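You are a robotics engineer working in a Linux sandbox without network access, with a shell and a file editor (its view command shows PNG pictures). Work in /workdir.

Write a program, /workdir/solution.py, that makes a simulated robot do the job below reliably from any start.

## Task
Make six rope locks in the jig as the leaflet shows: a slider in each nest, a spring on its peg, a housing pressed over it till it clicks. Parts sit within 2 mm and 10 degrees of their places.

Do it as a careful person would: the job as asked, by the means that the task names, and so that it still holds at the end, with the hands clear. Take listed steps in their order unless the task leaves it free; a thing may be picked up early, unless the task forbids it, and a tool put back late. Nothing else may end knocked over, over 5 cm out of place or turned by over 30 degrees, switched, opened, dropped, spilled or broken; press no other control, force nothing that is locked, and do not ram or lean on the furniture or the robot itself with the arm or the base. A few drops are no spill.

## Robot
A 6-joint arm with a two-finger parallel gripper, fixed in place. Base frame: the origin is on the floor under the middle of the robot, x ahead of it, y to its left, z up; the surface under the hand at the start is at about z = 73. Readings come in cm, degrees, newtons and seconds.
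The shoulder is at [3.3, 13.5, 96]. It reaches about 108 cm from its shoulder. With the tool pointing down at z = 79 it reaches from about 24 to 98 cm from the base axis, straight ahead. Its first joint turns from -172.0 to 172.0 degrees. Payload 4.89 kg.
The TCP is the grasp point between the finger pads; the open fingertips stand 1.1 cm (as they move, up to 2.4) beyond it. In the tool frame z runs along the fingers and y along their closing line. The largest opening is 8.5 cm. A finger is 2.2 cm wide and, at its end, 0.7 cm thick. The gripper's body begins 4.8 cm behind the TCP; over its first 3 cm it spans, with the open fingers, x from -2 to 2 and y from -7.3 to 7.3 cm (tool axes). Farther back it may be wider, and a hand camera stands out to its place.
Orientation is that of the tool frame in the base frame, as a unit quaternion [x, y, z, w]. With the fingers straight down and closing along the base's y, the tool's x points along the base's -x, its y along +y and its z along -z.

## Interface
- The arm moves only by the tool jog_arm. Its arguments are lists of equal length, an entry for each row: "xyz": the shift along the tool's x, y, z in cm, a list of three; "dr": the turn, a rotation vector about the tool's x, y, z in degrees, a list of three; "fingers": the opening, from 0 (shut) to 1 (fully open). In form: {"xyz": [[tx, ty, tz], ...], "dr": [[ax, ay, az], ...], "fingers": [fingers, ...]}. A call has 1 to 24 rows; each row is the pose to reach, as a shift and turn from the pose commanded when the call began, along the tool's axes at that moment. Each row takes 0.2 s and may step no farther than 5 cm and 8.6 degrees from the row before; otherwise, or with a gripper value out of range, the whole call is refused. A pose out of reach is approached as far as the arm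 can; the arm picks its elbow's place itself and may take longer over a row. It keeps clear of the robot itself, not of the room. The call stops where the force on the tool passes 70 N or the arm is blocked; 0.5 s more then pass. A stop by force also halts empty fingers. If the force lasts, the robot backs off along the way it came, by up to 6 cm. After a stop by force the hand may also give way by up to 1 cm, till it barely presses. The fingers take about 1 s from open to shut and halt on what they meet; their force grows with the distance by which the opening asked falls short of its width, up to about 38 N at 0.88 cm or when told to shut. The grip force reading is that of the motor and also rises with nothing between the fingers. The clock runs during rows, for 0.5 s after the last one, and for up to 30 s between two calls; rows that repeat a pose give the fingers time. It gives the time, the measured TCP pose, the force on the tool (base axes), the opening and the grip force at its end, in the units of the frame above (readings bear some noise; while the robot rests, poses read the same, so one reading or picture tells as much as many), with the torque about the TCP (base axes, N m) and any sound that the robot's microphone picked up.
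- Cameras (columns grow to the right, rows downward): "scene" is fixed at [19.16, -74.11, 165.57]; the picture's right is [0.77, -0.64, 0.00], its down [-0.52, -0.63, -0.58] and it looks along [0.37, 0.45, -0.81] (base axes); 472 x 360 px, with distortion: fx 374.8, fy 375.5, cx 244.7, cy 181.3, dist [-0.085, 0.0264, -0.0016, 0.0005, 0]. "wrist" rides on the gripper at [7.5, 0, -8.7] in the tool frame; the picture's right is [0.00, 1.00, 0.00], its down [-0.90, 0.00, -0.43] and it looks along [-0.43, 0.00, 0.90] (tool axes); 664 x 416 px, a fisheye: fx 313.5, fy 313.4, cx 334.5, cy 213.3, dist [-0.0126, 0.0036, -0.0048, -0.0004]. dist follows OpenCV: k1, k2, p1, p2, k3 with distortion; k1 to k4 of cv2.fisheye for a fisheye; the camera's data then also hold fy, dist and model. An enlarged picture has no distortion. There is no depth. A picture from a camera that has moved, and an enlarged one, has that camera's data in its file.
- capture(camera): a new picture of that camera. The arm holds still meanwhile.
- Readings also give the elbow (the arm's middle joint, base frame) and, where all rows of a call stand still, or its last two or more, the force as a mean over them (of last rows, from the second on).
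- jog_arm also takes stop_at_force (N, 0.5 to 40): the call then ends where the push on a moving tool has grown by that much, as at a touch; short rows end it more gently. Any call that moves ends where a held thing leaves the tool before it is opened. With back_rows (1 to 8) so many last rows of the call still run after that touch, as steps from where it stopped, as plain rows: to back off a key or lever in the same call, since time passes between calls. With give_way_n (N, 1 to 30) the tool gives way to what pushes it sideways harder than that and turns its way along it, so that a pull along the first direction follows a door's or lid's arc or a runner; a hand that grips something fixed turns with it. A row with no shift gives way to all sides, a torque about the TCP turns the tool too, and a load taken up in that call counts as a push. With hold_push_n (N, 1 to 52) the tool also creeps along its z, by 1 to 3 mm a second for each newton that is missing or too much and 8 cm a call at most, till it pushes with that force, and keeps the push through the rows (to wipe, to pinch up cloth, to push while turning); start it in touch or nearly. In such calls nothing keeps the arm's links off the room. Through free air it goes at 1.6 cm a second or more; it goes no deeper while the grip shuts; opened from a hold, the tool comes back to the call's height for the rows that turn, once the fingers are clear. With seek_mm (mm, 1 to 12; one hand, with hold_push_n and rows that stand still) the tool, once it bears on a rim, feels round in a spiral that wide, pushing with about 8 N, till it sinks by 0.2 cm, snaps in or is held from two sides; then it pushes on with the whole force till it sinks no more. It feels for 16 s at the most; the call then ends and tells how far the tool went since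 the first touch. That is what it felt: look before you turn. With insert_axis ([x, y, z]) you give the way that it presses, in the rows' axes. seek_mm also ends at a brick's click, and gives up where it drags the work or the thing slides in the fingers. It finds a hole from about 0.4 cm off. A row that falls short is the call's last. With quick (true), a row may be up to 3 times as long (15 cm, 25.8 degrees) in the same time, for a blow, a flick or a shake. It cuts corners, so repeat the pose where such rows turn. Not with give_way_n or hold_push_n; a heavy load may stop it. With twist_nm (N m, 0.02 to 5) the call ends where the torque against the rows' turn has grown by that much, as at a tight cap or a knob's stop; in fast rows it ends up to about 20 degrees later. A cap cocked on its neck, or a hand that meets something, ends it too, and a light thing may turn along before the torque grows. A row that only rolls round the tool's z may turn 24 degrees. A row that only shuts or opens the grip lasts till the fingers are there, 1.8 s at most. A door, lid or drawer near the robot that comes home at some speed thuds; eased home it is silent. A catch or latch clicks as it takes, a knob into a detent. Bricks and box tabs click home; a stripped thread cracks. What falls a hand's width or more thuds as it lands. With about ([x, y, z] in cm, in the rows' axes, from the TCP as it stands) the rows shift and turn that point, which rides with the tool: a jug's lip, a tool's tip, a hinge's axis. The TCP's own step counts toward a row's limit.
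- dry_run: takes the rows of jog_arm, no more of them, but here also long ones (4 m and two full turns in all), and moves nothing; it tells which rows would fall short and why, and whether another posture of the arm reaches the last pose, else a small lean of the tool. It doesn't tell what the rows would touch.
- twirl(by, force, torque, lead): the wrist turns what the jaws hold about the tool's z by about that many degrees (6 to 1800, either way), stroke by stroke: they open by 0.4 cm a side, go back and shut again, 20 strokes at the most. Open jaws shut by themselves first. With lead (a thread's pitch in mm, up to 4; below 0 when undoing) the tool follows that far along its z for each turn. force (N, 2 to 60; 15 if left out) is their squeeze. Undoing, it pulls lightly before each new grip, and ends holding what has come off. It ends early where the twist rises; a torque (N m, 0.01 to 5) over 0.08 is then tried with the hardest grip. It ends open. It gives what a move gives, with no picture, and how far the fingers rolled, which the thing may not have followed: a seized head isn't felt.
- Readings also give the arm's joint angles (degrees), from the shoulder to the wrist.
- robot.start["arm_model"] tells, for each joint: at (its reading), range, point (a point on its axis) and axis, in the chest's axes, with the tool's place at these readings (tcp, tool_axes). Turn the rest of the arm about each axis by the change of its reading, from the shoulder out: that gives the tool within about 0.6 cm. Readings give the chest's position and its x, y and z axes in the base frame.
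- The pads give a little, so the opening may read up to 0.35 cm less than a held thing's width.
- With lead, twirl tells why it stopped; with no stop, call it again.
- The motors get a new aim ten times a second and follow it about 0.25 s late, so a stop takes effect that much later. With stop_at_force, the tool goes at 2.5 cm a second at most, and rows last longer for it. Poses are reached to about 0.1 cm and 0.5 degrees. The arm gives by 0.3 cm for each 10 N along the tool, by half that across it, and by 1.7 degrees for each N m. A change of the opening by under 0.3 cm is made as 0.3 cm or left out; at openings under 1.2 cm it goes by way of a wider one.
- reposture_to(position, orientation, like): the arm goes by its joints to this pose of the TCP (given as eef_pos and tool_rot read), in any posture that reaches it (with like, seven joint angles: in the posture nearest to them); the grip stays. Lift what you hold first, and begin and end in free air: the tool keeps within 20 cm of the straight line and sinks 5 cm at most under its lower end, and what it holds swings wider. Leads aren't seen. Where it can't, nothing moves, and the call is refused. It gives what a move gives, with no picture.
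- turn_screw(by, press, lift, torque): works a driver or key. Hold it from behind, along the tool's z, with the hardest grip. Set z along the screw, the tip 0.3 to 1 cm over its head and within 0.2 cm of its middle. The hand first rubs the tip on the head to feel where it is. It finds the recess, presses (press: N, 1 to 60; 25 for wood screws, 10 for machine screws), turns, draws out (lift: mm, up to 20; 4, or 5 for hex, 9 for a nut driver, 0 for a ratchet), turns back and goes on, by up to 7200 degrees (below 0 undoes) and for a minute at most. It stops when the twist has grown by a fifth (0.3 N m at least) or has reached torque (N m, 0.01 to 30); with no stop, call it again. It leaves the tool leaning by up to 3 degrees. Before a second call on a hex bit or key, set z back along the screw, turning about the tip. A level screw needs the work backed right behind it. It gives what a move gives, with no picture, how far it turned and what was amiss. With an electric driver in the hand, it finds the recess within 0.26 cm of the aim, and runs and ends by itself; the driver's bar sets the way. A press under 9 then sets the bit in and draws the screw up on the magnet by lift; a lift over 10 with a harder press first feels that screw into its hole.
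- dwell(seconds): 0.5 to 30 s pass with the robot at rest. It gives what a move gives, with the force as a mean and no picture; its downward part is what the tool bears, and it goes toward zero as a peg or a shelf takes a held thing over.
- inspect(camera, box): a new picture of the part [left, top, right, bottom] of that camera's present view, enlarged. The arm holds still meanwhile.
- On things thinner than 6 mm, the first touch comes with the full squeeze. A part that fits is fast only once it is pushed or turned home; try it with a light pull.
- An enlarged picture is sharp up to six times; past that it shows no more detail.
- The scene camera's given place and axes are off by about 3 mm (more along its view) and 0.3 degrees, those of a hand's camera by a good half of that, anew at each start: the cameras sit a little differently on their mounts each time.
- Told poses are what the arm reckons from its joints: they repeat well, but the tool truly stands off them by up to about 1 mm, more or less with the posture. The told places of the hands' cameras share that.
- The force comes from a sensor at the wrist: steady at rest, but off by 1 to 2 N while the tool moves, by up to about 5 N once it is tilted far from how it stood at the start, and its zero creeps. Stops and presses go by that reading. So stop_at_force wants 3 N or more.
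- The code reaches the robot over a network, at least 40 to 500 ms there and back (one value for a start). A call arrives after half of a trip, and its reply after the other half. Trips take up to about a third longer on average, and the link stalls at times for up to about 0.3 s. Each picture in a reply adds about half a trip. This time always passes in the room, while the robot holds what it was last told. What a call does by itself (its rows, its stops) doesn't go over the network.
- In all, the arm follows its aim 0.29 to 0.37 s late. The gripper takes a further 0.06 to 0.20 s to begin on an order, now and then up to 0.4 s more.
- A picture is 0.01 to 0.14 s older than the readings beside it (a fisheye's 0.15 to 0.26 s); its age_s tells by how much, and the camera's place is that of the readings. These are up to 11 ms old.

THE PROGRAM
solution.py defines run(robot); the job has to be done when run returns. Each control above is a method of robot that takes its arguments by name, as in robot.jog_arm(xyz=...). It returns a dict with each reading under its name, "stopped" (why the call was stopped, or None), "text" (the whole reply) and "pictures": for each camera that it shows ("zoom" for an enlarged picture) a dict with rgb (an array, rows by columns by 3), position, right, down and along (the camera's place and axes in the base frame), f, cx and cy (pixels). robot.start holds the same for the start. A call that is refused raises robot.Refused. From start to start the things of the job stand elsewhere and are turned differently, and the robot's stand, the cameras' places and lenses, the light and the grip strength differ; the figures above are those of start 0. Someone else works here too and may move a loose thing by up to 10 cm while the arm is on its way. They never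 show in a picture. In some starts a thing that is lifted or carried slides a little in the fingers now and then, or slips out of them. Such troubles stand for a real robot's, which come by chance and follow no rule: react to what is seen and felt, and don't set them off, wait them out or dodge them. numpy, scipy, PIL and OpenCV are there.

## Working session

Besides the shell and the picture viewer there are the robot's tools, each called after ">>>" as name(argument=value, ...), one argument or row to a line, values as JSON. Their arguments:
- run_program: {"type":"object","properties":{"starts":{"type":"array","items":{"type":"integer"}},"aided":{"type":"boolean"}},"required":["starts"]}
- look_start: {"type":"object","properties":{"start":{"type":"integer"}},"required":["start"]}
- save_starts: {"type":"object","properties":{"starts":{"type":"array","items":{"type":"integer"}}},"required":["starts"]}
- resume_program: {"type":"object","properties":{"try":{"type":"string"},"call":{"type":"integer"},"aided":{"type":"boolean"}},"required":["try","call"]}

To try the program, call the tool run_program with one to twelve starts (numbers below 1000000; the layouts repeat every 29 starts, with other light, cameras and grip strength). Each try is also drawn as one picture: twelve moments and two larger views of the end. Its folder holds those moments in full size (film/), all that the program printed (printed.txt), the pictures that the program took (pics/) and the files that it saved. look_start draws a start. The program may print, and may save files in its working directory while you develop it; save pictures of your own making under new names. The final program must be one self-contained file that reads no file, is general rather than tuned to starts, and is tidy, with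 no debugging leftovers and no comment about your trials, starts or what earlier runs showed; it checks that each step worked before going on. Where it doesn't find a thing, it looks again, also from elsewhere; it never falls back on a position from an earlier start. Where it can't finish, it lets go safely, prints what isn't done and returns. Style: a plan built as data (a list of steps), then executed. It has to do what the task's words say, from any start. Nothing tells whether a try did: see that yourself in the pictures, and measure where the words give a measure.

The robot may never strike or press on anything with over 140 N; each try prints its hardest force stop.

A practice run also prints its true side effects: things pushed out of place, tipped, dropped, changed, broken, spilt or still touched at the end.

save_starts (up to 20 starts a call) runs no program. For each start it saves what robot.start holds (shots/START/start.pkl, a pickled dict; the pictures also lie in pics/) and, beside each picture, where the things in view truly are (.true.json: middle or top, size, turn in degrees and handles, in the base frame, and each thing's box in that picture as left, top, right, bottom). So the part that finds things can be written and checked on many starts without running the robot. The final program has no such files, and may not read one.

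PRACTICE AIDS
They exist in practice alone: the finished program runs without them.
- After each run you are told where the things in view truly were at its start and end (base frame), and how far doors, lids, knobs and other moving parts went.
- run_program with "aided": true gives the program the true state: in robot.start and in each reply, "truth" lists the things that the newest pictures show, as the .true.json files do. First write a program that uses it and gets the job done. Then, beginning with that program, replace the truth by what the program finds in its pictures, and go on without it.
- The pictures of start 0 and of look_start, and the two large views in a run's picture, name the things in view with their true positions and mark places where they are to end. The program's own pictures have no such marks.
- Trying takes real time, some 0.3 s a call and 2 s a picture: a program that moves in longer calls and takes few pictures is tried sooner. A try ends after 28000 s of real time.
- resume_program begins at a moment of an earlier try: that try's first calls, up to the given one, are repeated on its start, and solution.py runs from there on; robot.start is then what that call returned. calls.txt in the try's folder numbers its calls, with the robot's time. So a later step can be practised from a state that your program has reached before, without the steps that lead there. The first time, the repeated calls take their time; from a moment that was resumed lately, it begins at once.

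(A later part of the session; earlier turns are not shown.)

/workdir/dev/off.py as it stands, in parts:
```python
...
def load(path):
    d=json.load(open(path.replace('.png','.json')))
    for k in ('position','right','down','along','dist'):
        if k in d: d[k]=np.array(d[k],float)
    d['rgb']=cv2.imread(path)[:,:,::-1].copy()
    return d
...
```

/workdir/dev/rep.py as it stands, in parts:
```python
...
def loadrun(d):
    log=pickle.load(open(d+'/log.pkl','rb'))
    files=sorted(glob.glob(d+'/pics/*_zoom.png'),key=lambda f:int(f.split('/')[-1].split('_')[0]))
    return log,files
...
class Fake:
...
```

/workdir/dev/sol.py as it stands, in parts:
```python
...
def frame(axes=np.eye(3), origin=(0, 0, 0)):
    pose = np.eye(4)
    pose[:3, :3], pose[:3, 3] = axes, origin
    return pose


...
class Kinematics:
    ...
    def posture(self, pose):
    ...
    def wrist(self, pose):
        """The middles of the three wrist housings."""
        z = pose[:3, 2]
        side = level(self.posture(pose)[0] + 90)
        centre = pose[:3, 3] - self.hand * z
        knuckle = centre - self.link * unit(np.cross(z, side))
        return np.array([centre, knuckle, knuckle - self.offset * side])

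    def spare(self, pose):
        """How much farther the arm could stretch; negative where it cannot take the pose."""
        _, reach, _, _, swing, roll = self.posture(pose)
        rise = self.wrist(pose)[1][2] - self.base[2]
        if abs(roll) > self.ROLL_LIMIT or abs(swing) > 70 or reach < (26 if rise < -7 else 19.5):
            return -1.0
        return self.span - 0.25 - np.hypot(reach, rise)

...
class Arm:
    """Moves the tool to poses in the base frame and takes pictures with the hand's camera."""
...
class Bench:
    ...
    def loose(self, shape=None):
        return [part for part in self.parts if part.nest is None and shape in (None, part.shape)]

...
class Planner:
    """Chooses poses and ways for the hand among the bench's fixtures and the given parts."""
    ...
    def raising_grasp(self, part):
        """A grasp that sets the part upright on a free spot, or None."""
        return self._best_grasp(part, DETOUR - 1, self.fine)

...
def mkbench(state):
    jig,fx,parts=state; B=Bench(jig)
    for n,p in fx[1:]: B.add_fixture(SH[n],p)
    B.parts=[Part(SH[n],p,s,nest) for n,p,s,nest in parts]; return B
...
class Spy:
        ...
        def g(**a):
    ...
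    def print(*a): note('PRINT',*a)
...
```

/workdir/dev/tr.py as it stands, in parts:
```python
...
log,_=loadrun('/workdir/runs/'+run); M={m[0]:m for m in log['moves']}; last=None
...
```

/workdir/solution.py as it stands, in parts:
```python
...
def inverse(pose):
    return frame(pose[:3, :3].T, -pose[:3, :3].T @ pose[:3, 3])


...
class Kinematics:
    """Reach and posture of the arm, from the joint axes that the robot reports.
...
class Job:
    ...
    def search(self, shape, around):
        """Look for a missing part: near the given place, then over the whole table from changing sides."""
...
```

View /workdir/runs/021_start4/film.png

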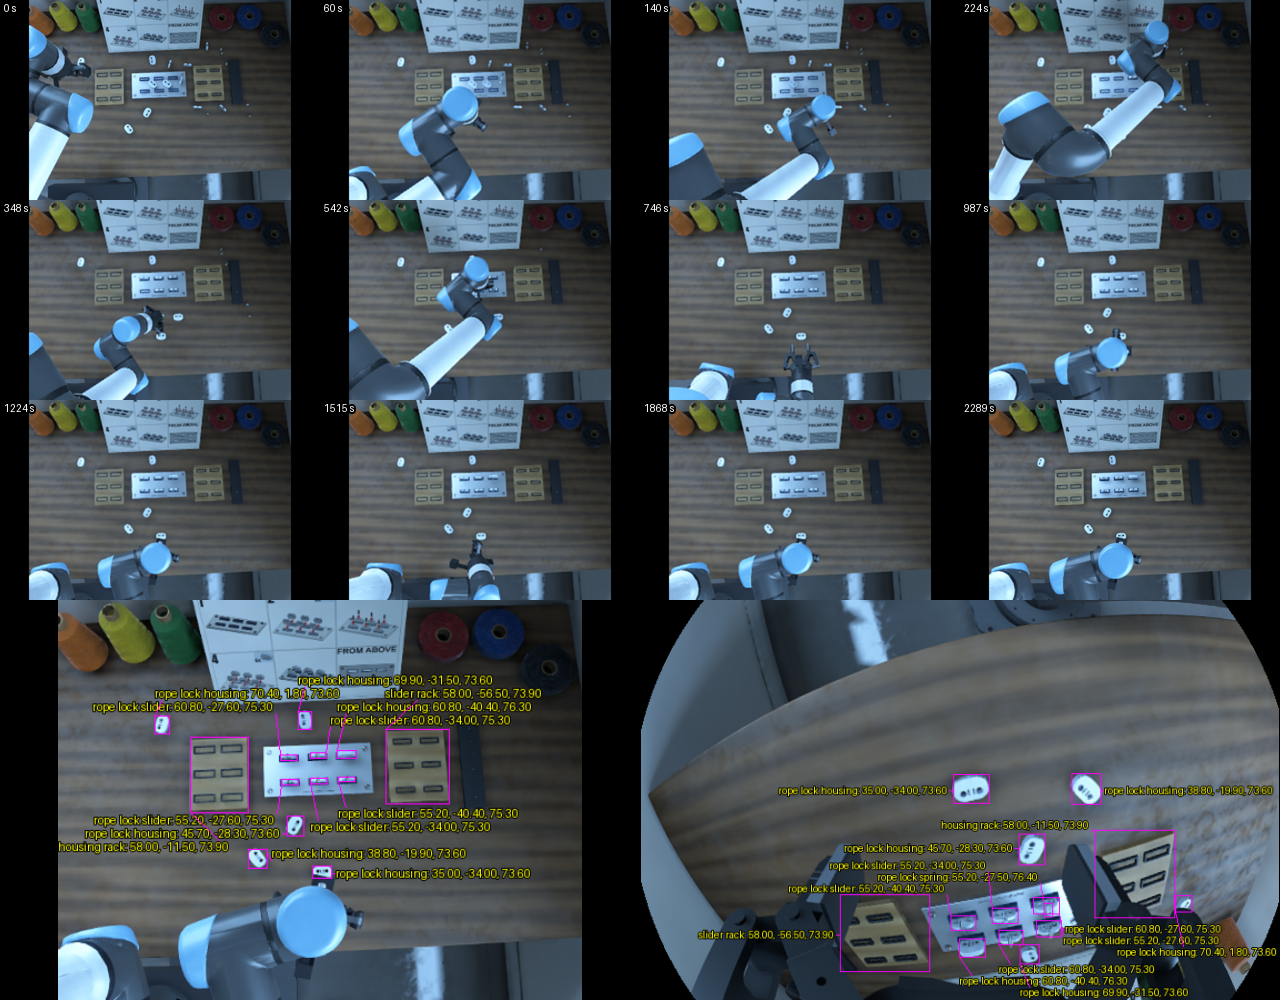

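```bash
cd /workdir/dev; sed -n 1,30p ../runs/021_start4/notes.txt | cut -c1-150; grep -n -B14 -m2 "PRINT" ../runs/021_start4/notes.txt | cut -c1-150 | tail -32; python - <<'E'
import pickle,numpy as np
from scipy.spatial.transform import Rotation as R
D=pickle.load(open('/workdir/runs/021_start4/log.pkl','rb'))
for m in D['moves']:
    if 298<=m[0]<=322: print(m[0],round(m[1]),np.round(m[2],1),np.round(R.from_quat(m[3]).as_matrix()[:,2],2),np.round(R.from_quat(m[3]).as_matrix()[:,0],2),m[4],m[6])
E
sed -n 303,306p ../runs/021_start4/calls.txt | cut -c1-400
```

```text
   0s c0 v-1 step find the jig
   4s c3 v0 jig 0.57
  23s c13 v5 cal [0.91 0.95 0.96 0.97 0.96] [58.00 -34.00 73.01] [0.08 0.18 0.03]
  23s c13 v5 step find the parts
  59s c34 v15 fixture leaflet 0.84
  62s c34 v15 fixture housing rack 0.61
  65s c34 v15 fixture slider rack 0.67
  66s c34 v15 fixture peg bar 0.53
 145s c34 v15 parts sl0.85 ho0.91 sl0.82 ho0.79 ho0.82 sl0.78 ho0.87 ho0.77 sl0.73 sl0.86 sl0.86 ho0.88 sp0.86 sp0.86 sp0.80 sp0.85 sp0.78 sp0.76
 145s c34 v15 step clear the jig
 162s c36 v16 refit slider 0.90 1.00 0.04
 167s c39 v16 grip slider 0.65 0.66 [0.02 -0.04 0.02]
 179s c43 v16 set slider -0.01
 190s c47 v17 refit housing 0.87 1.00 0.13
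 198s c50 v17 grip housing 4.11 4.15 [-0.04 -0.10 -0.09]
 209s c54 v17 set housing 0.20
 222s c58 v18 refit housing 0.93 1.00 0.04
 231s c61 v18 grip housing 3.87 3.92 [0.02 0.02 0.02]
 243s c65 v18 set housing 0.02
 245s c67 v18 step fit slider 1
 249s c69 v19 refit slider 0.94 1.00 0.01
 253s c72 v19 grip slider 0.68 0.66 [-0.01 0.04 -0.01]
 261s c75 v20 seat slider 1.00 1.00 [-0.01 0.02 -0.00]
 265s c77 v21 hold slider 0.96 0.96 [0.01 -0.00 0.00]
 270s c79 v21 ins slider 0.00 0.00 0.01 [0.05 0.02] [0.80 -0.20 2.40]
 274s c82 v22 verify slider 0.94 0.95 [-0.01 0.00 -0.00]
 274s c82 v22 step fit slider 2
 276s c84 v23 refit slider 0.94 1.00 0.03
 280s c87 v23 grip slider 0.65 0.66 [-0.01 0.02 -0.01]
 286s c90 v24 seat slider 1.00 1.00 [-0.00 0.00 -0.00]
110- 640s c270 v68 coil 1.00
111- 640s c270 v68 step fit housing 1
112- 648s c274 v69 refit housing 0.91 1.00 0.10
113- 653s c277 v69 grip housing 4.16 4.20 [-0.03 0.01 0.03]
114- 673s c282 v69 set housing -0.03
115- 680s c286 v70 refit housing 0.96 1.00 0.05
116- 684s c289 v70 grip housing 1.12 1.11 [-0.00 0.05 0.01]
117- 690s c292 v71 seat housing 0.92 1.00 [-0.01 0.00 -0.02]
118- 690s c292 v71 coil 0.98
119- 693s c294 v72 hold housing 0.96 0.96 [-0.02 0.05 -0.00]
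120- 699s c296 v72 ins housing 0.00 0.00 0.14 [-0.02 -0.01] [-0.50 0.20 4.70]
121- 703s c298 v72 press 9.00 0.01 True
122- 709s c302 v73 verify housing 0.77 1.00 [0.03 0.00 -0.01]
123- 709s c302 v73 step fit housing 2
124: 713s c304 v73 PRINT fit housing 2: the move ended early: the pose is out of reach
125: 728s c311 v75 PRINT fit housing 2: the move ended early: the pose is out of reach
298 680 [ 60.8 -40.4  78.8] [ 0.  0. -1.] [0. 1. 0.] 1.12 None
299 682 [ 60.8 -40.4  78.9] [ 0.  0. -1.] [0. 1. 0.] 1.12 None
300 683 [ 60.8 -40.4  78.9] [ 0.  0. -1.] [0. 1. 0.] 2.13 None
301 686 [ 60.8 -40.4  83.9] [ 0.  0. -1.] [0. 1. 0.] 2.13 None
303 692 [ 38.  -38.1  83.4] [ 0.44  0.26 -0.86] [0.61 0.62 0.49] 5.25 None
304 695 [ 29.8 -34.   82.9] [ 0.81  0.01 -0.58] [0.58 0.02 0.81] 5.25 None
305 697 [ 29.8 -34.   85.8] [ 0.81  0.01 -0.58] [0.58 0.02 0.81] 5.25 None
306 703 [ 30.1 -32.7  89.8] [ 0.  0. -1.] [0.09 1.   0.  ] 8.53 None
308 708 [ 28.5 -33.6  89.8] [-0.01  0.   -1.  ] [-0.96  0.26  0.01] 8.53 None
310 716 [ 29.4 -31.2  86.2] [ 0.46  0.16 -0.87] [0.1  0.97 0.23] 5.25 None
311 721 [ 29.7 -33.7  83.2] [ 0.8   0.   -0.59] [0.59 0.07 0.8 ] 5.25 None
312 723 [ 29.7 -33.6  86.2] [ 0.8   0.   -0.59] [0.59 0.07 0.8 ] 5.25 None
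313 729 [ 30.  -32.3  89.8] [ 0.    0.01 -1.  ] [0.08 1.   0.01] 8.53 None
315 734 [ 28.4 -33.3  89.8] [ 0.  0. -1.] [-0.97  0.25 -0.  ] 8.53 None
317 741 [ 29.4 -31.1  86.2] [ 0.46  0.16 -0.87] [0.09 0.97 0.23] 5.25 None
318 746 [ 29.8 -33.7  83.2] [ 0.8   0.01 -0.59] [0.59 0.07 0.8 ] 5.25 None
319 749 [ 29.7 -33.7  86.2] [ 0.8   0.01 -0.59] [0.59 0.07 0.8 ] 5.25 None
320 754 [ 30.  -32.3  89.8] [ 0.  0. -1.] [0.09 1.   0.  ] 8.53 None
322 759 [ 28.4 -33.3  89.8] [-0.  0. -1.] [-0.97  0.25  0.  ] 8.53 None
303 691.6 s jog_arm
304 694.9 s jog_arm
305 697.4 s jog_arm
306 703.1 s jog_arm
```

```bash
cd /workdir/dev; awk '/step fit housing 4/,/step fit housing 5/' ../runs/021_start12/notes.txt | cut -c1-150 | head -90; echo; awk '/step fit slider 6/,/step fit spring 1/' ../runs/021_start14/notes.txt | cut -c1-150
```

```text
 959s c454 v97 step fit housing 4
 964s c456 v98 refit housing 0.93 1.00 0.12
 968s c459 v98 grip housing 4.16 4.20 [-0.01 0.02 -0.06]
 978s c463 v98 set housing -0.01
 983s c467 v99 refit housing 0.92 1.00 0.06
 988s c470 v99 grip housing 4.16 4.20 [-0.02 -0.03 -0.04]
 996s c474 v99 set housing -0.01
1001s c478 v100 refit housing 0.93 1.00 0.02
1006s c481 v100 grip housing 4.16 4.20 [0.01 0.03 0.03]
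1015s c485 v100 set housing 0.01
1020s c489 v101 refit housing 0.94 1.00 0.04
1024s c492 v101 grip housing 4.16 4.20 [-0.04 0.02 -0.01]
1033s c496 v101 set housing -0.02
1038s c500 v102 refit housing 0.92 1.00 0.06
1042s c503 v102 grip housing 4.16 4.20 [-0.01 0.02 -0.05]
1052s c507 v102 set housing 0.03
1057s c511 v103 refit housing 0.93 1.00 0.07
1062s c514 v103 grip housing 4.16 4.20 [-0.02 0.01 0.01]
1070s c518 v103 set housing -0.01
1075s c522 v104 refit housing 0.93 1.00 0.04
1080s c525 v104 grip housing 4.16 4.20 [-0.00 -0.03 -0.06]
1089s c529 v104 set housing -0.01
1094s c533 v105 refit housing 0.93 1.00 0.04
1098s c536 v105 grip housing 4.16 4.20 [0.00 0.01 -0.02]
1108s c540 v105 set housing 0.00
1110s c542 v105 PRINT fit housing 4: no housing could be made ready
1112s c544 v106 refit housing 0.93 1.00 0.04
1118s c547 v106 grip housing 4.16 4.20 [-0.03 0.04 -0.00]
1126s c551 v106 set housing 0.00
1131s c555 v107 refit housing 0.93 1.00 0.03
1136s c558 v107 grip housing 4.16 4.20 [-0.01 0.01 -0.06]
1144s c562 v107 set housing -0.02
1149s c566 v108 refit housing 0.93 1.00 0.07
1154s c569 v108 grip housing 4.16 4.20 [0.01 -0.00 -0.02]
1162s c573 v108 set housing -0.01
1167s c577 v109 refit housing 0.93 1.00 0.04
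1171s c580 v109 grip housing 4.16 4.20 [0.02 0.01 -0.00]
1180s c584 v109 set housing 0.03
1185s c588 v110 refit housing 0.93 1.00 0.04
1189s c591 v110 grip housing 4.16 4.20 [0.01 0.07 -0.01]
1198s c595 v110 set housing -0.01
1203s c599 v111 refit housing 0.93 1.00 0.03
1206s c602 v111 grip housing 4.16 4.20 [-0.06 0.00 -0.01]
1215s c606 v111 set housing 0.04
1220s c610 v112 refit housing 0.94 1.00 0.02
1224s c613 v112 grip housing 4.16 4.20 [0.00 -0.02 0.04]
1233s c617 v112 set housing 0.02
1237s c621 v113 refit housing 0.95 1.00 0.03
1241s c624 v113 grip housing 4.16 4.20 [-0.05 -0.04 -0.01]
1250s c628 v113 set housing -0.00
1252s c630 v113 PRINT fit housing 4: no housing could be made ready
1255s c632 v114 refit housing 0.92 1.00 0.03
1259s c635 v114 grip housing 4.16 4.20 [-0.02 -0.00 -0.05]
1267s c639 v114 set housing -0.01
1272s c643 v115 refit housing 0.92 1.00 0.05
1276s c646 v115 grip housing 4.16 4.20 [-0.02 -0.04 -0.06]
1284s c650 v115 set housing -0.01
1289s c654 v116 refit housing 0.93 1.00 0.04
1293s c657 v116 grip housing 4.16 4.20 [-0.01 -0.04 0.01]
1301s c661 v116 set housing -0.02
1306s c665 v117 refit housing 0.92 1.00 0.04
1310s c668 v117 grip housing 4.16 4.20 [-0.02 0.02 -0.02]
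1318s c672 v117 set housing -0.02
1323s c676 v118 refit housing 0.94 1.00 0.05
1328s c679 v118 grip housing 4.16 4.20 [0.03 0.01 -0.06]
1336s c683 v118 set housing -0.01
1340s c687 v119 refit housing 0.94 1.00 0.01
1344s c690 v119 grip housing 4.16 4.20 [-0.02 0.01 -0.04]
1351s c694 v119 set housing -0.02
1356s c698 v120 refit housing 0.92 1.00 0.04
1359s c701 v120 grip housing 4.16 4.20 [0.02 -0.01 -0.00]
1367s c705 v120 set housing -0.00
1371s c709 v121 refit housing 0.95 1.00 0.04
1375s c712 v121 grip housing 4.16 4.20 [0.06 0.02 -0.01]
1383s c716 v121 set housing -0.02
1385s c718 v121 PRINT fit housing 4: no housing could be made ready
1388s c720 v122 refit housing 0.92 1.00 0.02
1391s c723 v122 grip housing 4.16 4.20 [-0.02 -0.02 -0.06]
1399s c727 v122 set housing -0.01
1404s c731 v123 refit housing 0.92 1.00 0.06
1408s c734 v123 grip housing 4.16 4.20 [-0.02 -0.08 -0.00]
1416s c738 v123 set housing -0.02
1421s c742 v124 refit housing 0.94 1.00 0.11
1425s c745 v124 grip housing 4.16 4.20 [-0.01 0.01 -0.01]
1434s c749 v124 set housing 0.00
1438s c753 v125 refit housing 0.93 1.00 0.03
1442s c756 v125 grip housing 4.16 4.20 [0.01 0.01 -0.02]
1450s c760 v125 set housing -0.01
1454s c764 v126 refit housing 0.93 1.00 0.03
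1459s c767 v126 grip housing 4.16 4.20 [0.05 -0.01 -0.03]

 542s c195 v53 step fit slider 6
 552s c200 v54 refit slider 0.03 1.00 0.30
 552s c200 v54 PRINT fit slider 6: the slider is not as it was seen before
 616s c217 v61 refit slider 0.06 1.00 0.59
 616s c217 v61 PRINT fit slider 6: the slider is not as it was seen before
 661s c233 v68 refit slider 0.18 1.00 0.84
 661s c233 v68 PRINT fit slider 6: the slider is not as it was seen before
 715s c248 v75 refit slider 0.07 1.00 0.81
 715s c248 v75 PRINT fit slider 6: the slider is not as it was seen before
 823s c284 v92 refit slider 0.89 1.00 0.02
 823s c284 v92 refit spring 0.86 1.00 0.05
 827s c287 v92 grip slider 0.66 0.66 [-0.02 -0.02 0.01]
 841s c291 v92 set slider -0.02
 845s c295 v93 refit slider 0.94 1.00 0.05
 848s c298 v93 grip slider 0.66 0.66 [-0.04 0.00 -0.03]
 855s c301 v94 seat slider 1.00 1.00 [0.04 -0.01 0.00]
 858s c303 v95 hold slider 0.94 0.95 [-0.05 -0.02 -0.00]
 863s c305 v95 ins slider 0.00 0.00 -0.00 [-0.00 -0.02] [0.90 -0.10 4.00]
 866s c308 v96 verify slider 0.93 0.95 [0.07 0.00 0.01]
 866s c308 v96 step fit spring 1
```

```bash
cd /workdir/dev; cat plan.py; cat tr.py; cat show.py; python - <<'E'
import pickle,numpy as np
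from scipy.spatial.transform import Rotation as R
D=pickle.load(open('/workdir/runs/021_start12/log.pkl','rb'))
for m in D['moves']:
    if 454<=m[0]<=500 and m[4]>4 and m[4]<4.3: print(m[0],round(m[1]),np.round(m[2],1),np.round(R.from_quat(m[3]).as_matrix()[:,2],2),np.round(R.from_quat(m[3]).as_matrix()[:,0],2),m[4],m[6])
for k in (98,99,100):
  print([(n,np.round(p[:3,3],1).tolist(),np.round(p[:3,1],2).tolist()) for n,p,s,ne in D['views'][k]['state'][2] if ne is None])
E
awk '/step fit housing 4/,/step fit housing 5/' ../runs/021_start12/notes.txt | cut -c1-150 | tail -32
```

```text
from rep import *
def desc(g):
    if g is None: return 'NONE'
    t=lambda T:np.degrees(np.arctan2(T[2,0],-T[2,2]))
    return f"t{t(g.tool):.0f}>{t(g.goal@inverse(g.hold)):.0f}{'U' if g.goal[2,1]>.9 else 'F'} w{g.width:.1f}/{g.opening:.1f}"
if __name__=='__main__':
  for a in sys.argv[1:]:
    run,i=a.split(':'); log,_=loadrun('/workdir/runs/'+run); e=log['views'][int(i)]
    B=mkbench(e['state']); arm=Arm(Fake(int(run.split('start')[1]))); arm.aim=e['tool']; out=[]; t0=time.time()
    for p in B.loose():
        P=Planner(B,arm,[o for o in B.parts if o is not p],[])
        if P.top_grasp(p): continue
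        t1=time.time(); g=P.cramped_grasp(p); out.append(f"{p.shape.name[:2]}{angle_between(p.pose[:3,1],UP):.0f}:{desc(g)}"+(f"[{time.time()-t1:.0f}s]" if time.time()-t1>2.5 else ''))
    print(a,f'{time.time()-t0:.0f}s',' | '.join(out))
from rep import *
# usage: tr.py run kind c0 c1 : moving things of that kind, with the tool
run,kind,c0,c1=sys.argv[1],sys.argv[2],int(sys.argv[3]),int(sys.argv[4])
log,_=loadrun('/workdir/runs/'+run); M={m[0]:m for m in log['moves']}; last=None
for c,t in log['truth']:
    s={(tuple(x['centre']),x['yaw'],x['tilt']) for x in t if kind in x['name'] and 'rope' in x['name']}
    if c0<=c<=c1:
        new=[x for x in s if x[0] not in seen]
        if new or c in M and M[c][6]: print(c,new,c in M and (np.array(M[c][2]),M[c][4],(M[c][6] or '')[:44]))
    seen=({x[0] for x in s}|seen) if last else {x[0] for x in s}; last=True
from rep import *
# usage: show.py run:view ...   draws the loose parts as known two views later
ims=[]
for a in sys.argv[1:]:
    run,i=a.split(':'); i=int(i); log,files=loadrun('/workdir/runs/'+run)
    v=mkview(log,files,i); e=log['views'][i]
    st=e['state'] if e['tag']!='tour' else log['views'][min(i+2,len(log['views'])-1)]['state']
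    items=[(SH[n],p,(0,0,255),f'{n[:2]}{s:.2f}') for n,p,s,nest in st[2] if nest is None and np.linalg.norm(p[:2,3]-e['point'][:2])<14]
    print(a,e['tag'],'c',e['call'],e['point'],[(it[3],it[1][:3,3],'y',it[1][:3,1],'z',it[1][:3,2]) for it in items if np.linalg.norm(it[1][:2,3]-e['point'][:2])<2])
    T=dict(log.get('truth',[])).get(e['call'],[])
    print('   truth',[(x['name'][10:13],x['centre'],x['yaw'],x['tilt']) for x in T if np.linalg.norm(np.array(x['centre'])[:2]-e['point'][:2])<3])
    ims.append(cv2.resize(draw(v,items,1),(560,560),interpolation=cv2.INTER_AREA))
n=3 if len(ims)>4 or len(ims)==3 else min(2,len(ims))
while len(ims)%n: ims.append(ims[0]*0)
cv2.imwrite('o.png',np.vstack([np.hstack(ims[k:k+n]) for k in range(0,len(ims),n)]))
459 984 [ 52.1 -37.2  75.6] [-0. -0. -1.] [-0.89  0.46 -0.  ] 4.16 None
460 986 [ 52.1 -37.2  78.5] [-0. -0. -1.] [-0.89  0.46 -0.  ] 4.16 None
461 989 [ 52.9 -44.   78.5] [ 0.    0.01 -1.  ] [-0.5   0.87  0.  ] 4.16 None
462 991 [ 52.9 -44.   76.3] [ 0.    0.01 -1.  ] [-0.5   0.87  0.  ] 4.16 None
463 993 [ 53.  -44.   75.5] [ 0.    0.01 -1.  ] [-0.5   0.87  0.  ] 4.16 stopped in row 7: the force on the tool changed by as much as was asked; the commanded pose now lies on the row's line, as far along as the tool got
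470 1007 [ 52.9 -44.   75.5] [-0. -0. -1.] [-0.51  0.86  0.  ] 4.16 None
471 1009 [ 52.9 -44.   78.5] [-0. -0. -1.] [-0.51  0.86  0.  ] 4.16 None
472 1011 [ 53.  -44.   78.5] [-0.   -0.01 -1.  ] [-0.5   0.87 -0.  ] 4.16 None
473 1013 [ 53.  -44.   76.2] [-0.   -0.01 -1.  ] [-0.5   0.87 -0.  ] 4.16 None
474 1015 [ 53.  -44.   75.5] [ 0.  0. -1.] [-0.5   0.87  0.  ] 4.16 stopped in row 7: the force on the tool changed by as much as was asked; the commanded pose now lies on the row's line, as far along as the tool got
481 1028 [ 53.  -44.   75.5] [ 0. -0. -1.] [-0.5   0.87 -0.  ] 4.16 None
482 1030 [ 53.  -44.   78.4] [ 0. -0. -1.] [-0.5   0.87 -0.  ] 4.16 None
483 1032 [ 53.  -44.   78.5] [ 0. -0. -1.] [-0.5   0.87 -0.  ] 4.16 None
484 1034 [ 53.  -44.   76.2] [ 0. -0. -1.] [-0.5   0.87 -0.  ] 4.16 None
485 1036 [ 53.  -44.   75.5] [ 0.  0. -1.] [-0.5   0.87  0.  ] 4.16 stopped in row 8: the force on the tool changed by as much as was asked; the commanded pose now lies on the row's line, as far along as the tool got
492 1050 [ 53.  -44.   75.5] [-0.  0. -1.] [-0.51  0.86  0.  ] 4.16 None
493 1053 [ 53.  -43.9  78.5] [-0.  0. -1.] [-0.51  0.86  0.  ] 4.16 None
494 1055 [ 53.  -44.   78.5] [-0. -0. -1.] [-0.5   0.87 -0.  ] 4.16 None
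495 1056 [ 53.  -44.1  76.2] [-0. -0. -1.] [-0.5   0.87 -0.  ] 4.16 None
496 1058 [ 53.  -44.1  75.5] [-0. -0. -1.] [-0.5   0.87 -0.  ] 4.16 stopped in row 7: the force on the tool changed by as much as was asked; the commanded pose now lies on the row's line, as far along as the tool got
[('housing', [79.2, -36.7, 73.5], [-0.53, 0.85, -0.0]), ('housing', [52.1, -37.1, 73.5], [0.89, -0.46, -0.0]), ('housing', [61.3, -10.2, 73.5], [0.97, -0.22, -0.0])]
[('housing', [79.2, -36.7, 73.5], [-0.53, 0.85, -0.0]), ('housing', [61.3, -10.2, 73.5], [0.97, -0.22, -0.0]), ('housing', [53.0, -44.0, 73.5], [0.5, -0.87, -0.0])]
[('housing', [79.2, -36.7, 73.5], [-0.53, 0.85, -0.0]), ('housing', [61.3, -10.2, 73.5], [0.97, -0.22, -0.0]), ('housing', [53.0, -44.0, 73.5], [0.5, -0.87, -0.0])]
1487s c782 v127 set housing 0.00
1492s c786 v128 refit housing 0.94 1.00 0.01
1496s c789 v128 grip housing 4.16 4.20 [-0.02 -0.05 -0.01]
1504s c793 v128 set housing 0.01
1509s c797 v129 refit housing 0.93 1.00 0.04
1513s c800 v129 grip housing 4.16 4.20 [-0.03 0.00 -0.02]
1521s c804 v129 set housing 0.00
1523s c806 v129 PRINT fit housing 4: no housing could be made ready
1526s c808 v130 refit housing 0.95 1.00 0.07
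1530s c811 v130 grip housing 4.16 4.20 [0.01 0.02 0.05]
1538s c815 v130 set housing 0.00
1542s c819 v131 refit housing 0.94 1.00 0.03
1546s c822 v131 grip housing 4.16 4.20 [0.01 0.04 0.02]
1554s c826 v131 set housing 0.00
1559s c830 v132 refit housing 0.92 1.00 0.05
1563s c833 v132 grip housing 4.16 4.20 [-0.02 -0.04 -0.03]
1571s c837 v132 set housing 0.00
1575s c841 v133 refit housing 0.92 1.00 0.02
1579s c844 v133 grip housing 4.16 4.20 [-0.01 -0.01 -0.03]
1582s c846 v133 PRINT fit housing 4: the move ended early: stopped in row 4: the held thing left the tool; the commanded pose is now the measured one
1593s c853 v136 refit housing 0.92 1.00 0.05
1597s c856 v136 grip housing 4.16 4.20 [-0.00 0.02 -0.04]
1608s c860 v136 set housing 0.07
1612s c864 v137 refit housing 0.97 1.00 0.04
1615s c867 v137 grip housing 1.11 1.11 [-0.00 -0.03 0.05]
1621s c870 v138 seat housing 0.92 1.00 [0.03 0.00 -0.01]
1621s c870 v138 coil 0.99
1623s c872 v139 hold housing 0.93 0.93 [-0.03 -0.02 -0.00]
1629s c874 v139 ins housing 0.00 0.00 0.12 [-0.03 -0.01] [-0.50 0.10 3.90]
1635s c878 v139 press 21.80 -0.03 True
1641s c882 v140 verify housing 0.76 1.00 [0.08 0.00 0.01]
1641s c882 v140 step fit housing 5
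```

```bash
cd /workdir/dev; cat rep.py; python - <<'E'
from rep import *
log,_=loadrun('/workdir/runs/021_start4')
arm=Arm(Fake(4)); K=arm.kinematics
print(K.base,K.offset,K.span,K.hand,K.link)
for m in log['moves']:
    if m[0] in (303,304,305,311):
        T=frame(Rotation.from_quat(m[3]).as_matrix(),m[2]); print(m[0],K.posture(T),K.wrist(T).round(1).tolist(),K.spare(T))
st=[s for s in log['states'] if s['step']=='fit housing 2'][0]
B=mkbench(st['state']); 
for p in B.loose():
    P=Planner(B,arm,[o for o in B.parts if o is not p],[]); g=P.raising_grasp(p)
    if g: print(p.centre,g.tool[:3,3],K.posture(g.standoff),K.posture(g.tool),K.wrist(g.tool).round(1).tolist())
print(Fake(4).start['arm_model'])
E
ls ../runs/021_start4 | head
```

```text
import sys,glob,pickle,numpy as np,cv2
sys.path.insert(0,'/workdir/dev')
from sol import *
import off
def loadrun(d):
    log=pickle.load(open(d+'/log.pkl','rb'))
    files=sorted(glob.glob(d+'/pics/*_zoom.png'),key=lambda f:int(f.split('/')[-1].split('_')[0]))
    return log,files
def mkview(log,files,i,corr=None):
    e=log['views'][i]; pic=off.load(files[i])
    v=View(pic,e['corr'] if corr is None else corr)
    v.free=np.unpackbits(e['free'])[:v.free.size].reshape(v.free.shape)
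    v.rgb=pic['rgb']
    return v
def draw(v,items,scale=1):
    im=np.ascontiguousarray(v.rgb[:,:,::-1]); im=cv2.resize(im,None,fx=scale,fy=scale,interpolation=cv2.INTER_CUBIC)
    for it in items:
        shape,pose=it[:2]; col=it[2] if len(it)>2 else (0,0,255)
        p,_=v.outline(shape,pose)
        for x,y in (v.project(p)+0.5)*scale-0.5:
            if 0<=x<im.shape[1]-1 and 0<=y<im.shape[0]-1: im[int(round(y)),int(round(x))]=col
        if len(it)>3:
            x,y=v.project(pose[:3,3])*scale; cv2.putText(im,it[3],(int(x)+10,int(y)-10),0,0.45,col,1)
    return im
def survey(s,run='017'):
    """calibrated views of a data run"""
    log,files=loadrun(f'/workdir/runs/{run}_start{s}')
    fn=f'/workdir/dev/cal{run}_{s}.pkl'
    import os
    if not os.path.exists(fn):
        jig=log['notes']['jig']; jig=shift(*jig[:3,3])@turn('z',heading(jig[:3,0]))
        pickle.dump(calibrate([mkview(log,files,i,np.eye(4)) for i in range(1,6)],jig),open(fn,'wb'))
    jig,corr=pickle.load(open(fn,'rb'))
    return log,jig,[mkview(log,files,i,corr) for i in range(len(files))]

class Fake:
    def __init__(s,n): s.start=pickle.load(open(f'/workdir/shots/{n%29}/start.pkl','rb'))
np.set_printoptions(precision=2,suppress=True,linewidth=200)
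[ 6.    0.   96.02] 13.399718 81.69790130502841 24.199212000000003 9.992646
303 [-79.89  37.65  83.41 -11.6   28.27  53.51] [[27.5, -44.4, 104.3], [25.8, -34.7, 106.3], [12.6, -37.1, 106.3]] 42.418745443154535
304 [-105.92   22.66   82.87  -22.16   51.18   61.94] [[10.1, -34.4, 96.9], [12.7, -25.5, 100.7], [-0.2, -21.8, 100.7]] 58.30831176937441
305 [-105.96   22.61   85.8   -22.21   51.17   61.88] [[10.1, -34.3, 99.8], [12.7, -25.4, 103.6], [-0.2, -21.7, 103.6]] 57.59111260732101
311 [-105.95   21.96   83.17  -20.78   50.53   60.18] [[10.3, -33.8, 97.6], [12.8, -24.8, 101.1], [-0.0, -21.1, 101.1]] 58.904145712561416
[70.38  1.75 73.56] [70.12  0.79 75.61] [ -27.01   50.17   79.7    -7.87   34.21 -103.81] [ -24.32   50.26   75.61   -6.04   34.54 -100.58] [[66.4, -12.6, 95.4], [57.3, -8.5, 96.5], [51.8, -20.7, 96.5]]
[ 35.   -33.97  73.56] [ 33.75 -33.97  75.32] [-106.66   22.17   78.19  -22.21   51.72   62.55] [-99.47  22.46  75.32 -13.15  53.91  73.91] [[13.9, -34.0, 89.2], [15.5, -24.4, 91.5], [2.3, -22.1, 91.5]]
{'at': [-23.24, -1.18, 0.0, 104.76, 103.57, 89.99, -23.24], 'range': [[-170.0, 170.0], [-95.0, 112.0], [0.0, 0.0], [2.0, 164.0], [-66.0, 273.0], [-170.0, 170.0], [-175.0, 175.0]], 'point': [[6.0, 0.0, 0.0], [11.45, 12.68, 0.0], [11.45, 12.68, 0.0], [5.47, 0.99, 42.49], [40.48, -14.05, 33.29], [45.5, -2.38, 33.29], [54.68, -6.32, 23.29]], 'axis': [[0.0, 0.0, 1.0], [0.3946, 0.9189, 0.0], [0.0, 0.0, 0.0], [0.3946, 0.9189, 0.0], [-0.3946, -0.9189, 0.0], [-0.9189, 0.3946, 0.0001], [0.0, 0.0002, -1.0]], 'slides': [False, False, False, False, False, False, False], 'tcp': [54.68, -6.32, 9.09], 'tool_axes': [[-1.0, 0.0001, 0.0], [0.0001, 1.0, 0.0002], [0.0, 0.0002, -1.0]]}
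calls.txt
film
film.png
log.pkl
notes.txt
pics
printed.txt
solution.py
```

```bash
cd /workdir; cat src/*.py | grep -v '#DEV' > solution.py; cat >> solution.py <<'E'

def run(robot):
    import pickle
    from types import SimpleNamespace
    st=pickle.load(open('/workdir/shots/4/start.pkl','rb')) if False else None
    arm_start=dict(robot.start)
    K=Kinematics.__new__(Kinematics); K.base=np.array([6,0,96.02]); K.offset=13.4; K.span=81.7; K.hand=24.2; K.link=9.99
    pose=frame(Rotation.from_quat(robot.start["tool_rot"]).as_matrix(), robot.start["eef_pos"])
    def dry(poses):
        steps=[inverse(pose)@p for p in poses]
        return robot.dry_run(xyz=[s[:3,3].tolist() for s in steps],dr=[Rotation.from_matrix(s[:3,:3]).as_rotvec(degrees=True).tolist() for s in steps],fingers=[0.6]*len(steps))
    r=dry([K.pose([-106.66,22.17,z,-22.21,51.72,62.55]) for z in (90,86,84,82,80,78.19)])
    print(r.keys()); print(r['text'][:900])
    for first in (-106,-70):
      for pitch,swing,roll in ((-22,52,62),(0,0,0),(40,0,0),(0,-50,0)):
        for z in (76,82,90):
            reaches=list(range(34,15,-2))
            r=dry([K.pose([first,35,95,pitch,swing,roll])]+[K.pose([first,x,z,pitch,swing,roll]) for x in reaches])
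            print(first,pitch,swing,z,'rise',round(K.wrist(K.pose([first,30,z,pitch,swing,roll]))[1][2]-96),r['text'][:230].replace('\n',' '))
E
echo ok
```

```text
ok
```

>>> resume_program(
  try="021_start4",
  call=303,
)

```text
start 4: the program ran to its end; ended at 698 s after 25 calls; force stops 0; side effects: none; picture: runs/022_start4/film.png
truly, at the start (base frame, cm): rope lock slider middle [47.1, -50.7, 74.3], turned -96.0 degrees; rope lock spring middle [73.6, -63.5, 74.0], turned 108.0 degrees; rope lock slider middle [46.1, -61.9, 74.3], turned 40.0 degrees; rope lock spring middle [47.2, -73.2, 74.0], turned 65.0 degrees; rope lock slider middle [66.6, -47.5, 74.3], turned 83.0 degrees; rope lock spring middle [66.6, -65.5, 74.0], turned 156.0 degrees; rope lock slider middle [67.4, -39.3, 74.3], turned 160.0 degrees; rope lock spring middle [43.9, -55.0, 74.0], turned -78.0 degrees; rope lock slider middle [59.1, -43.8, 75.3], turned -20.0 degrees; rope lock spring middle [71.6, -63.8, 74.0], turned 31.0 degrees; rope lock slider middle [75.3, -57.0, 74.3], turned 178.0 degrees; rope lock spring middle [42.0, -73.9, 74.0], turned 43.0 degrees; rope lock housing middle [58.3, -31.1, 74.6], turned -133.0 degrees; rope lock housing middle [45.7, -28.3, 73.6], turned 149.0 degrees; rope lock housing middle [38.8, -19.9, 73.6], turned -144.0 degrees; rope lock housing middle [58.1, -37.5, 74.6], turned -127.0 degrees
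truly, at the end (base frame, cm): rope lock slider middle [55.2, -40.4, 75.3], turned -90.0 degrees; rope lock spring middle [55.2, -27.5, 76.4], turned 102.0 degrees; rope lock slider middle [55.2, -34.0, 75.3], turned 90.0 degrees; rope lock spring middle [55.2, -40.4, 76.4], turned 64.0 degrees; rope lock slider middle [60.8, -34.0, 75.3], turned 90.0 degrees; rope lock spring middle [60.8, -27.5, 76.4], turned 157.0 degrees; rope lock slider middle [60.8, -40.4, 75.3], turned 90.0 degrees; rope lock slider middle [60.8, -27.6, 75.3], turned -90.0 degrees; rope lock spring middle [60.9, -34.0, 76.4], turned 31.0 degrees; rope lock slider middle [55.2, -27.6, 75.3], turned 90.0 degrees; rope lock spring middle [55.1, -34.0, 76.4], turned 43.0 degrees; rope lock housing middle [35.0, -34.0, 73.6], turned -90.0 degrees; rope lock housing middle [45.7, -28.3, 73.6], turned 149.0 degrees; rope lock housing middle [38.8, -19.9, 73.6], turned -144.0 degrees; rope lock housing middle [60.8, -40.4, 76.3], turned 90.0 degrees; rope lock housing middle [70.4, 1.8, 73.6], turned -15.0 degrees
dict_keys(['stopped', 'text', 'would fall short', 'pictures'])
would fall short: row 2, 3, 4, 5, 6 (row 2: the arm would meet the robot's body; short by 3.9 cm and 0.0 degrees; no clear posture reaches the last pose from here; it does with the tool turned by [9.0, 0.0, 12.0] degrees about the base axes)
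-106 -22 52 76 rise -2 would fall short: row 9, 10, 11 (row 9: the arm would meet the robot's body; short by 1.0 cm and 0.0 degrees; another posture of the arm reaches the last pose)
-106 -22 52 82 rise 4 would fall short: row 8, 9, 10, 11 (row 8: the arm would meet the robot's body; short by 0.7 cm and 0.0 degrees; another posture of the arm reaches the last pose)
-106 -22 52 90 rise 12 would fall short: row 7 (row 7: the arm would meet the robot's body; short by 0.5 cm and 0.0 degrees; another posture of the arm reaches the last pose)
-106 0 0 76 rise 4 would fall short: row 8 (row 8: the arm would meet the robot's body; short by 0.7 cm and 0.0 degrees; another posture of the arm reaches the last pose)
-106 0 0 82 rise 10 every row is in reach
-106 0 0 90 rise 18 every row is in reach
-106 40 0 76 rise -8 would fall short: row 10, 11 (row 10: the arm would meet the robot's body; short by 1.1 cm and 0.0 degrees; another posture of the arm reaches the last pose)
-106 40 0 82 rise -2 would fall short: row 9 (row 9: the arm would meet the robot's body; short by 0.7 cm and 0.0 degrees; another posture of the arm reaches the last pose)
-106 40 0 90 rise 6 every row is in reach
-106 0 -50 76 rise -4 would fall short: row 10, 11 (row 10: the arm would meet the robot's body; short by 2.2 cm and 0.0 degrees; no clear posture reaches the last pose from here)
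-106 0 -50 82 rise 2 every row is in reach
-106 0 -50 90 rise 10 every row is in reach
-70 -22 52 76 rise -2 every row is in reach
-70 -22 52 82 rise 4 every row is in reach
-70 -22 52 90 rise 12 every row is in reach
-70 0 0 76 rise 4 every row is in reach
-70 0 0 82 rise 10 every row is in reach
-70 0 0 90 rise 18 every row is in reach
-70 40 0 76 rise -8 every row is in reach
-70 40 0 82 rise -2 every row is in reach
-70 40 0 90 rise 6 every row is in reach
-70 0 -50 76 rise -4 every row is in reach
-70 0 -50 82 rise 2 every row is in reach
-70 0 -50 90 rise 10 every row is in reach
```

```bash
cd /workdir; cat src/*.py | grep -v '#DEV' > solution.py; cat >> solution.py <<'E'

def run(robot):
    import re
    K=Kinematics.__new__(Kinematics); K.base=np.array([6,0,96.02]); K.offset=13.4; K.span=81.7; K.hand=24.2; K.link=9.99
    pose=frame(Rotation.from_quat(robot.start["tool_rot"]).as_matrix(), robot.start["eef_pos"])
    def dry(poses):
        steps=[inverse(pose)@p for p in poses]
        return robot.dry_run(xyz=[s[:3,3].tolist() for s in steps],dr=[Rotation.from_matrix(s[:3,:3]).as_rotvec(degrees=True).tolist() for s in steps],fingers=[0.6]*len(steps))
    for first in (-130,-115,-100,-90,-80,-50,-20,10):
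      out=[]
      for pitch,swing,roll,z in ((0,0,0,76),(-22,52,62,76),(-22,52,62,90),(30,0,0,76),(55,0,0,76),(0,-50,0,76),(-30,0,0,76)):
            reaches=list(range(36,15,-2))
            r=dry([K.pose([first,40,95,pitch,swing,roll])]+[K.pose([first,x,z,pitch,swing,roll]) for x in reaches])
            m=re.search(r'row (\d+)',r['text'])
            out.append(f"{reaches[max(0,int(m.group(1))-2)]}{'b' if 'body' in r['text'] else '?'}" if m else 'ok')
      print(first,out)
E
echo ok
```

```text
ok
```

>>> resume_program(
  try="021_start4",
  call=303,
)

```text
start 4: the program ran to its end; ended at 707 s after 56 calls; force stops 0; side effects: none; picture: runs/023_start4/film.png
truly, at the start (base frame, cm): rope lock slider middle [47.1, -50.7, 74.3], turned -96.0 degrees; rope lock spring middle [73.6, -63.5, 74.0], turned 108.0 degrees; rope lock slider middle [46.1, -61.9, 74.3], turned 40.0 degrees; rope lock spring middle [47.2, -73.2, 74.0], turned 65.0 degrees; rope lock slider middle [66.6, -47.5, 74.3], turned 83.0 degrees; rope lock spring middle [66.6, -65.5, 74.0], turned 156.0 degrees; rope lock slider middle [67.4, -39.3, 74.3], turned 160.0 degrees; rope lock spring middle [43.9, -55.0, 74.0], turned -78.0 degrees; rope lock slider middle [59.1, -43.8, 75.3], turned -20.0 degrees; rope lock spring middle [71.6, -63.8, 74.0], turned 31.0 degrees; rope lock slider middle [75.3, -57.0, 74.3], turned 178.0 degrees; rope lock spring middle [42.0, -73.9, 74.0], turned 43.0 degrees; rope lock housing middle [58.3, -31.1, 74.6], turned -133.0 degrees; rope lock housing middle [45.7, -28.3, 73.6], turned 149.0 degrees; rope lock housing middle [38.8, -19.9, 73.6], turned -144.0 degrees; rope lock housing middle [58.1, -37.5, 74.6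], turned -127.0 degrees
truly, at the end (base frame, cm): rope lock slider middle [55.2, -40.4, 75.3], turned -90.0 degrees; rope lock spring middle [55.2, -27.5, 76.4], turned 102.0 degrees; rope lock slider middle [55.2, -34.0, 75.3], turned 90.0 degrees; rope lock spring middle [55.2, -40.4, 76.4], turned 64.0 degrees; rope lock slider middle [60.8, -34.0, 75.3], turned 90.0 degrees; rope lock spring middle [60.8, -27.5, 76.4], turned 157.0 degrees; rope lock slider middle [60.8, -40.4, 75.3], turned 90.0 degrees; rope lock slider middle [60.8, -27.6, 75.3], turned -90.0 degrees; rope lock spring middle [60.9, -34.0, 76.4], turned 31.0 degrees; rope lock slider middle [55.2, -27.6, 75.3], turned 90.0 degrees; rope lock spring middle [55.1, -34.0, 76.4], turned 43.0 degrees; rope lock housing middle [35.0, -34.0, 73.6], turned -90.0 degrees; rope lock housing middle [45.7, -28.3, 73.6], turned 149.0 degrees; rope lock housing middle [38.8, -19.9, 73.6], turned -144.0 degrees; rope lock housing middle [60.8, -40.4, 76.3], turned 90.0 degrees; rope lock housing middle [70.4, 1.8, 73.6], turned -15.0 degrees
-130 ['36b', '36b', '36b', '36b', '36b', '36b', '36b']
-115 ['36b', '36b', '36b', '36b', '36b', '36b', '36b']
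-100 ['ok', 'ok', 'ok', 'ok', '26b', 'ok', '24b']
-90 ['ok', 'ok', 'ok', 'ok', '26b', 'ok', '26b']
-80 ['ok', 'ok', 'ok', 'ok', '28b', 'ok', '20b']
-50 ['ok', 'ok', 'ok', 'ok', '24b', 'ok', 'ok']
-20 ['ok', 'ok', 'ok', 'ok', '16b', 'ok', 'ok']
10 ['ok', 'ok', 'ok', 'ok', '16b', 'ok', '16b']
```

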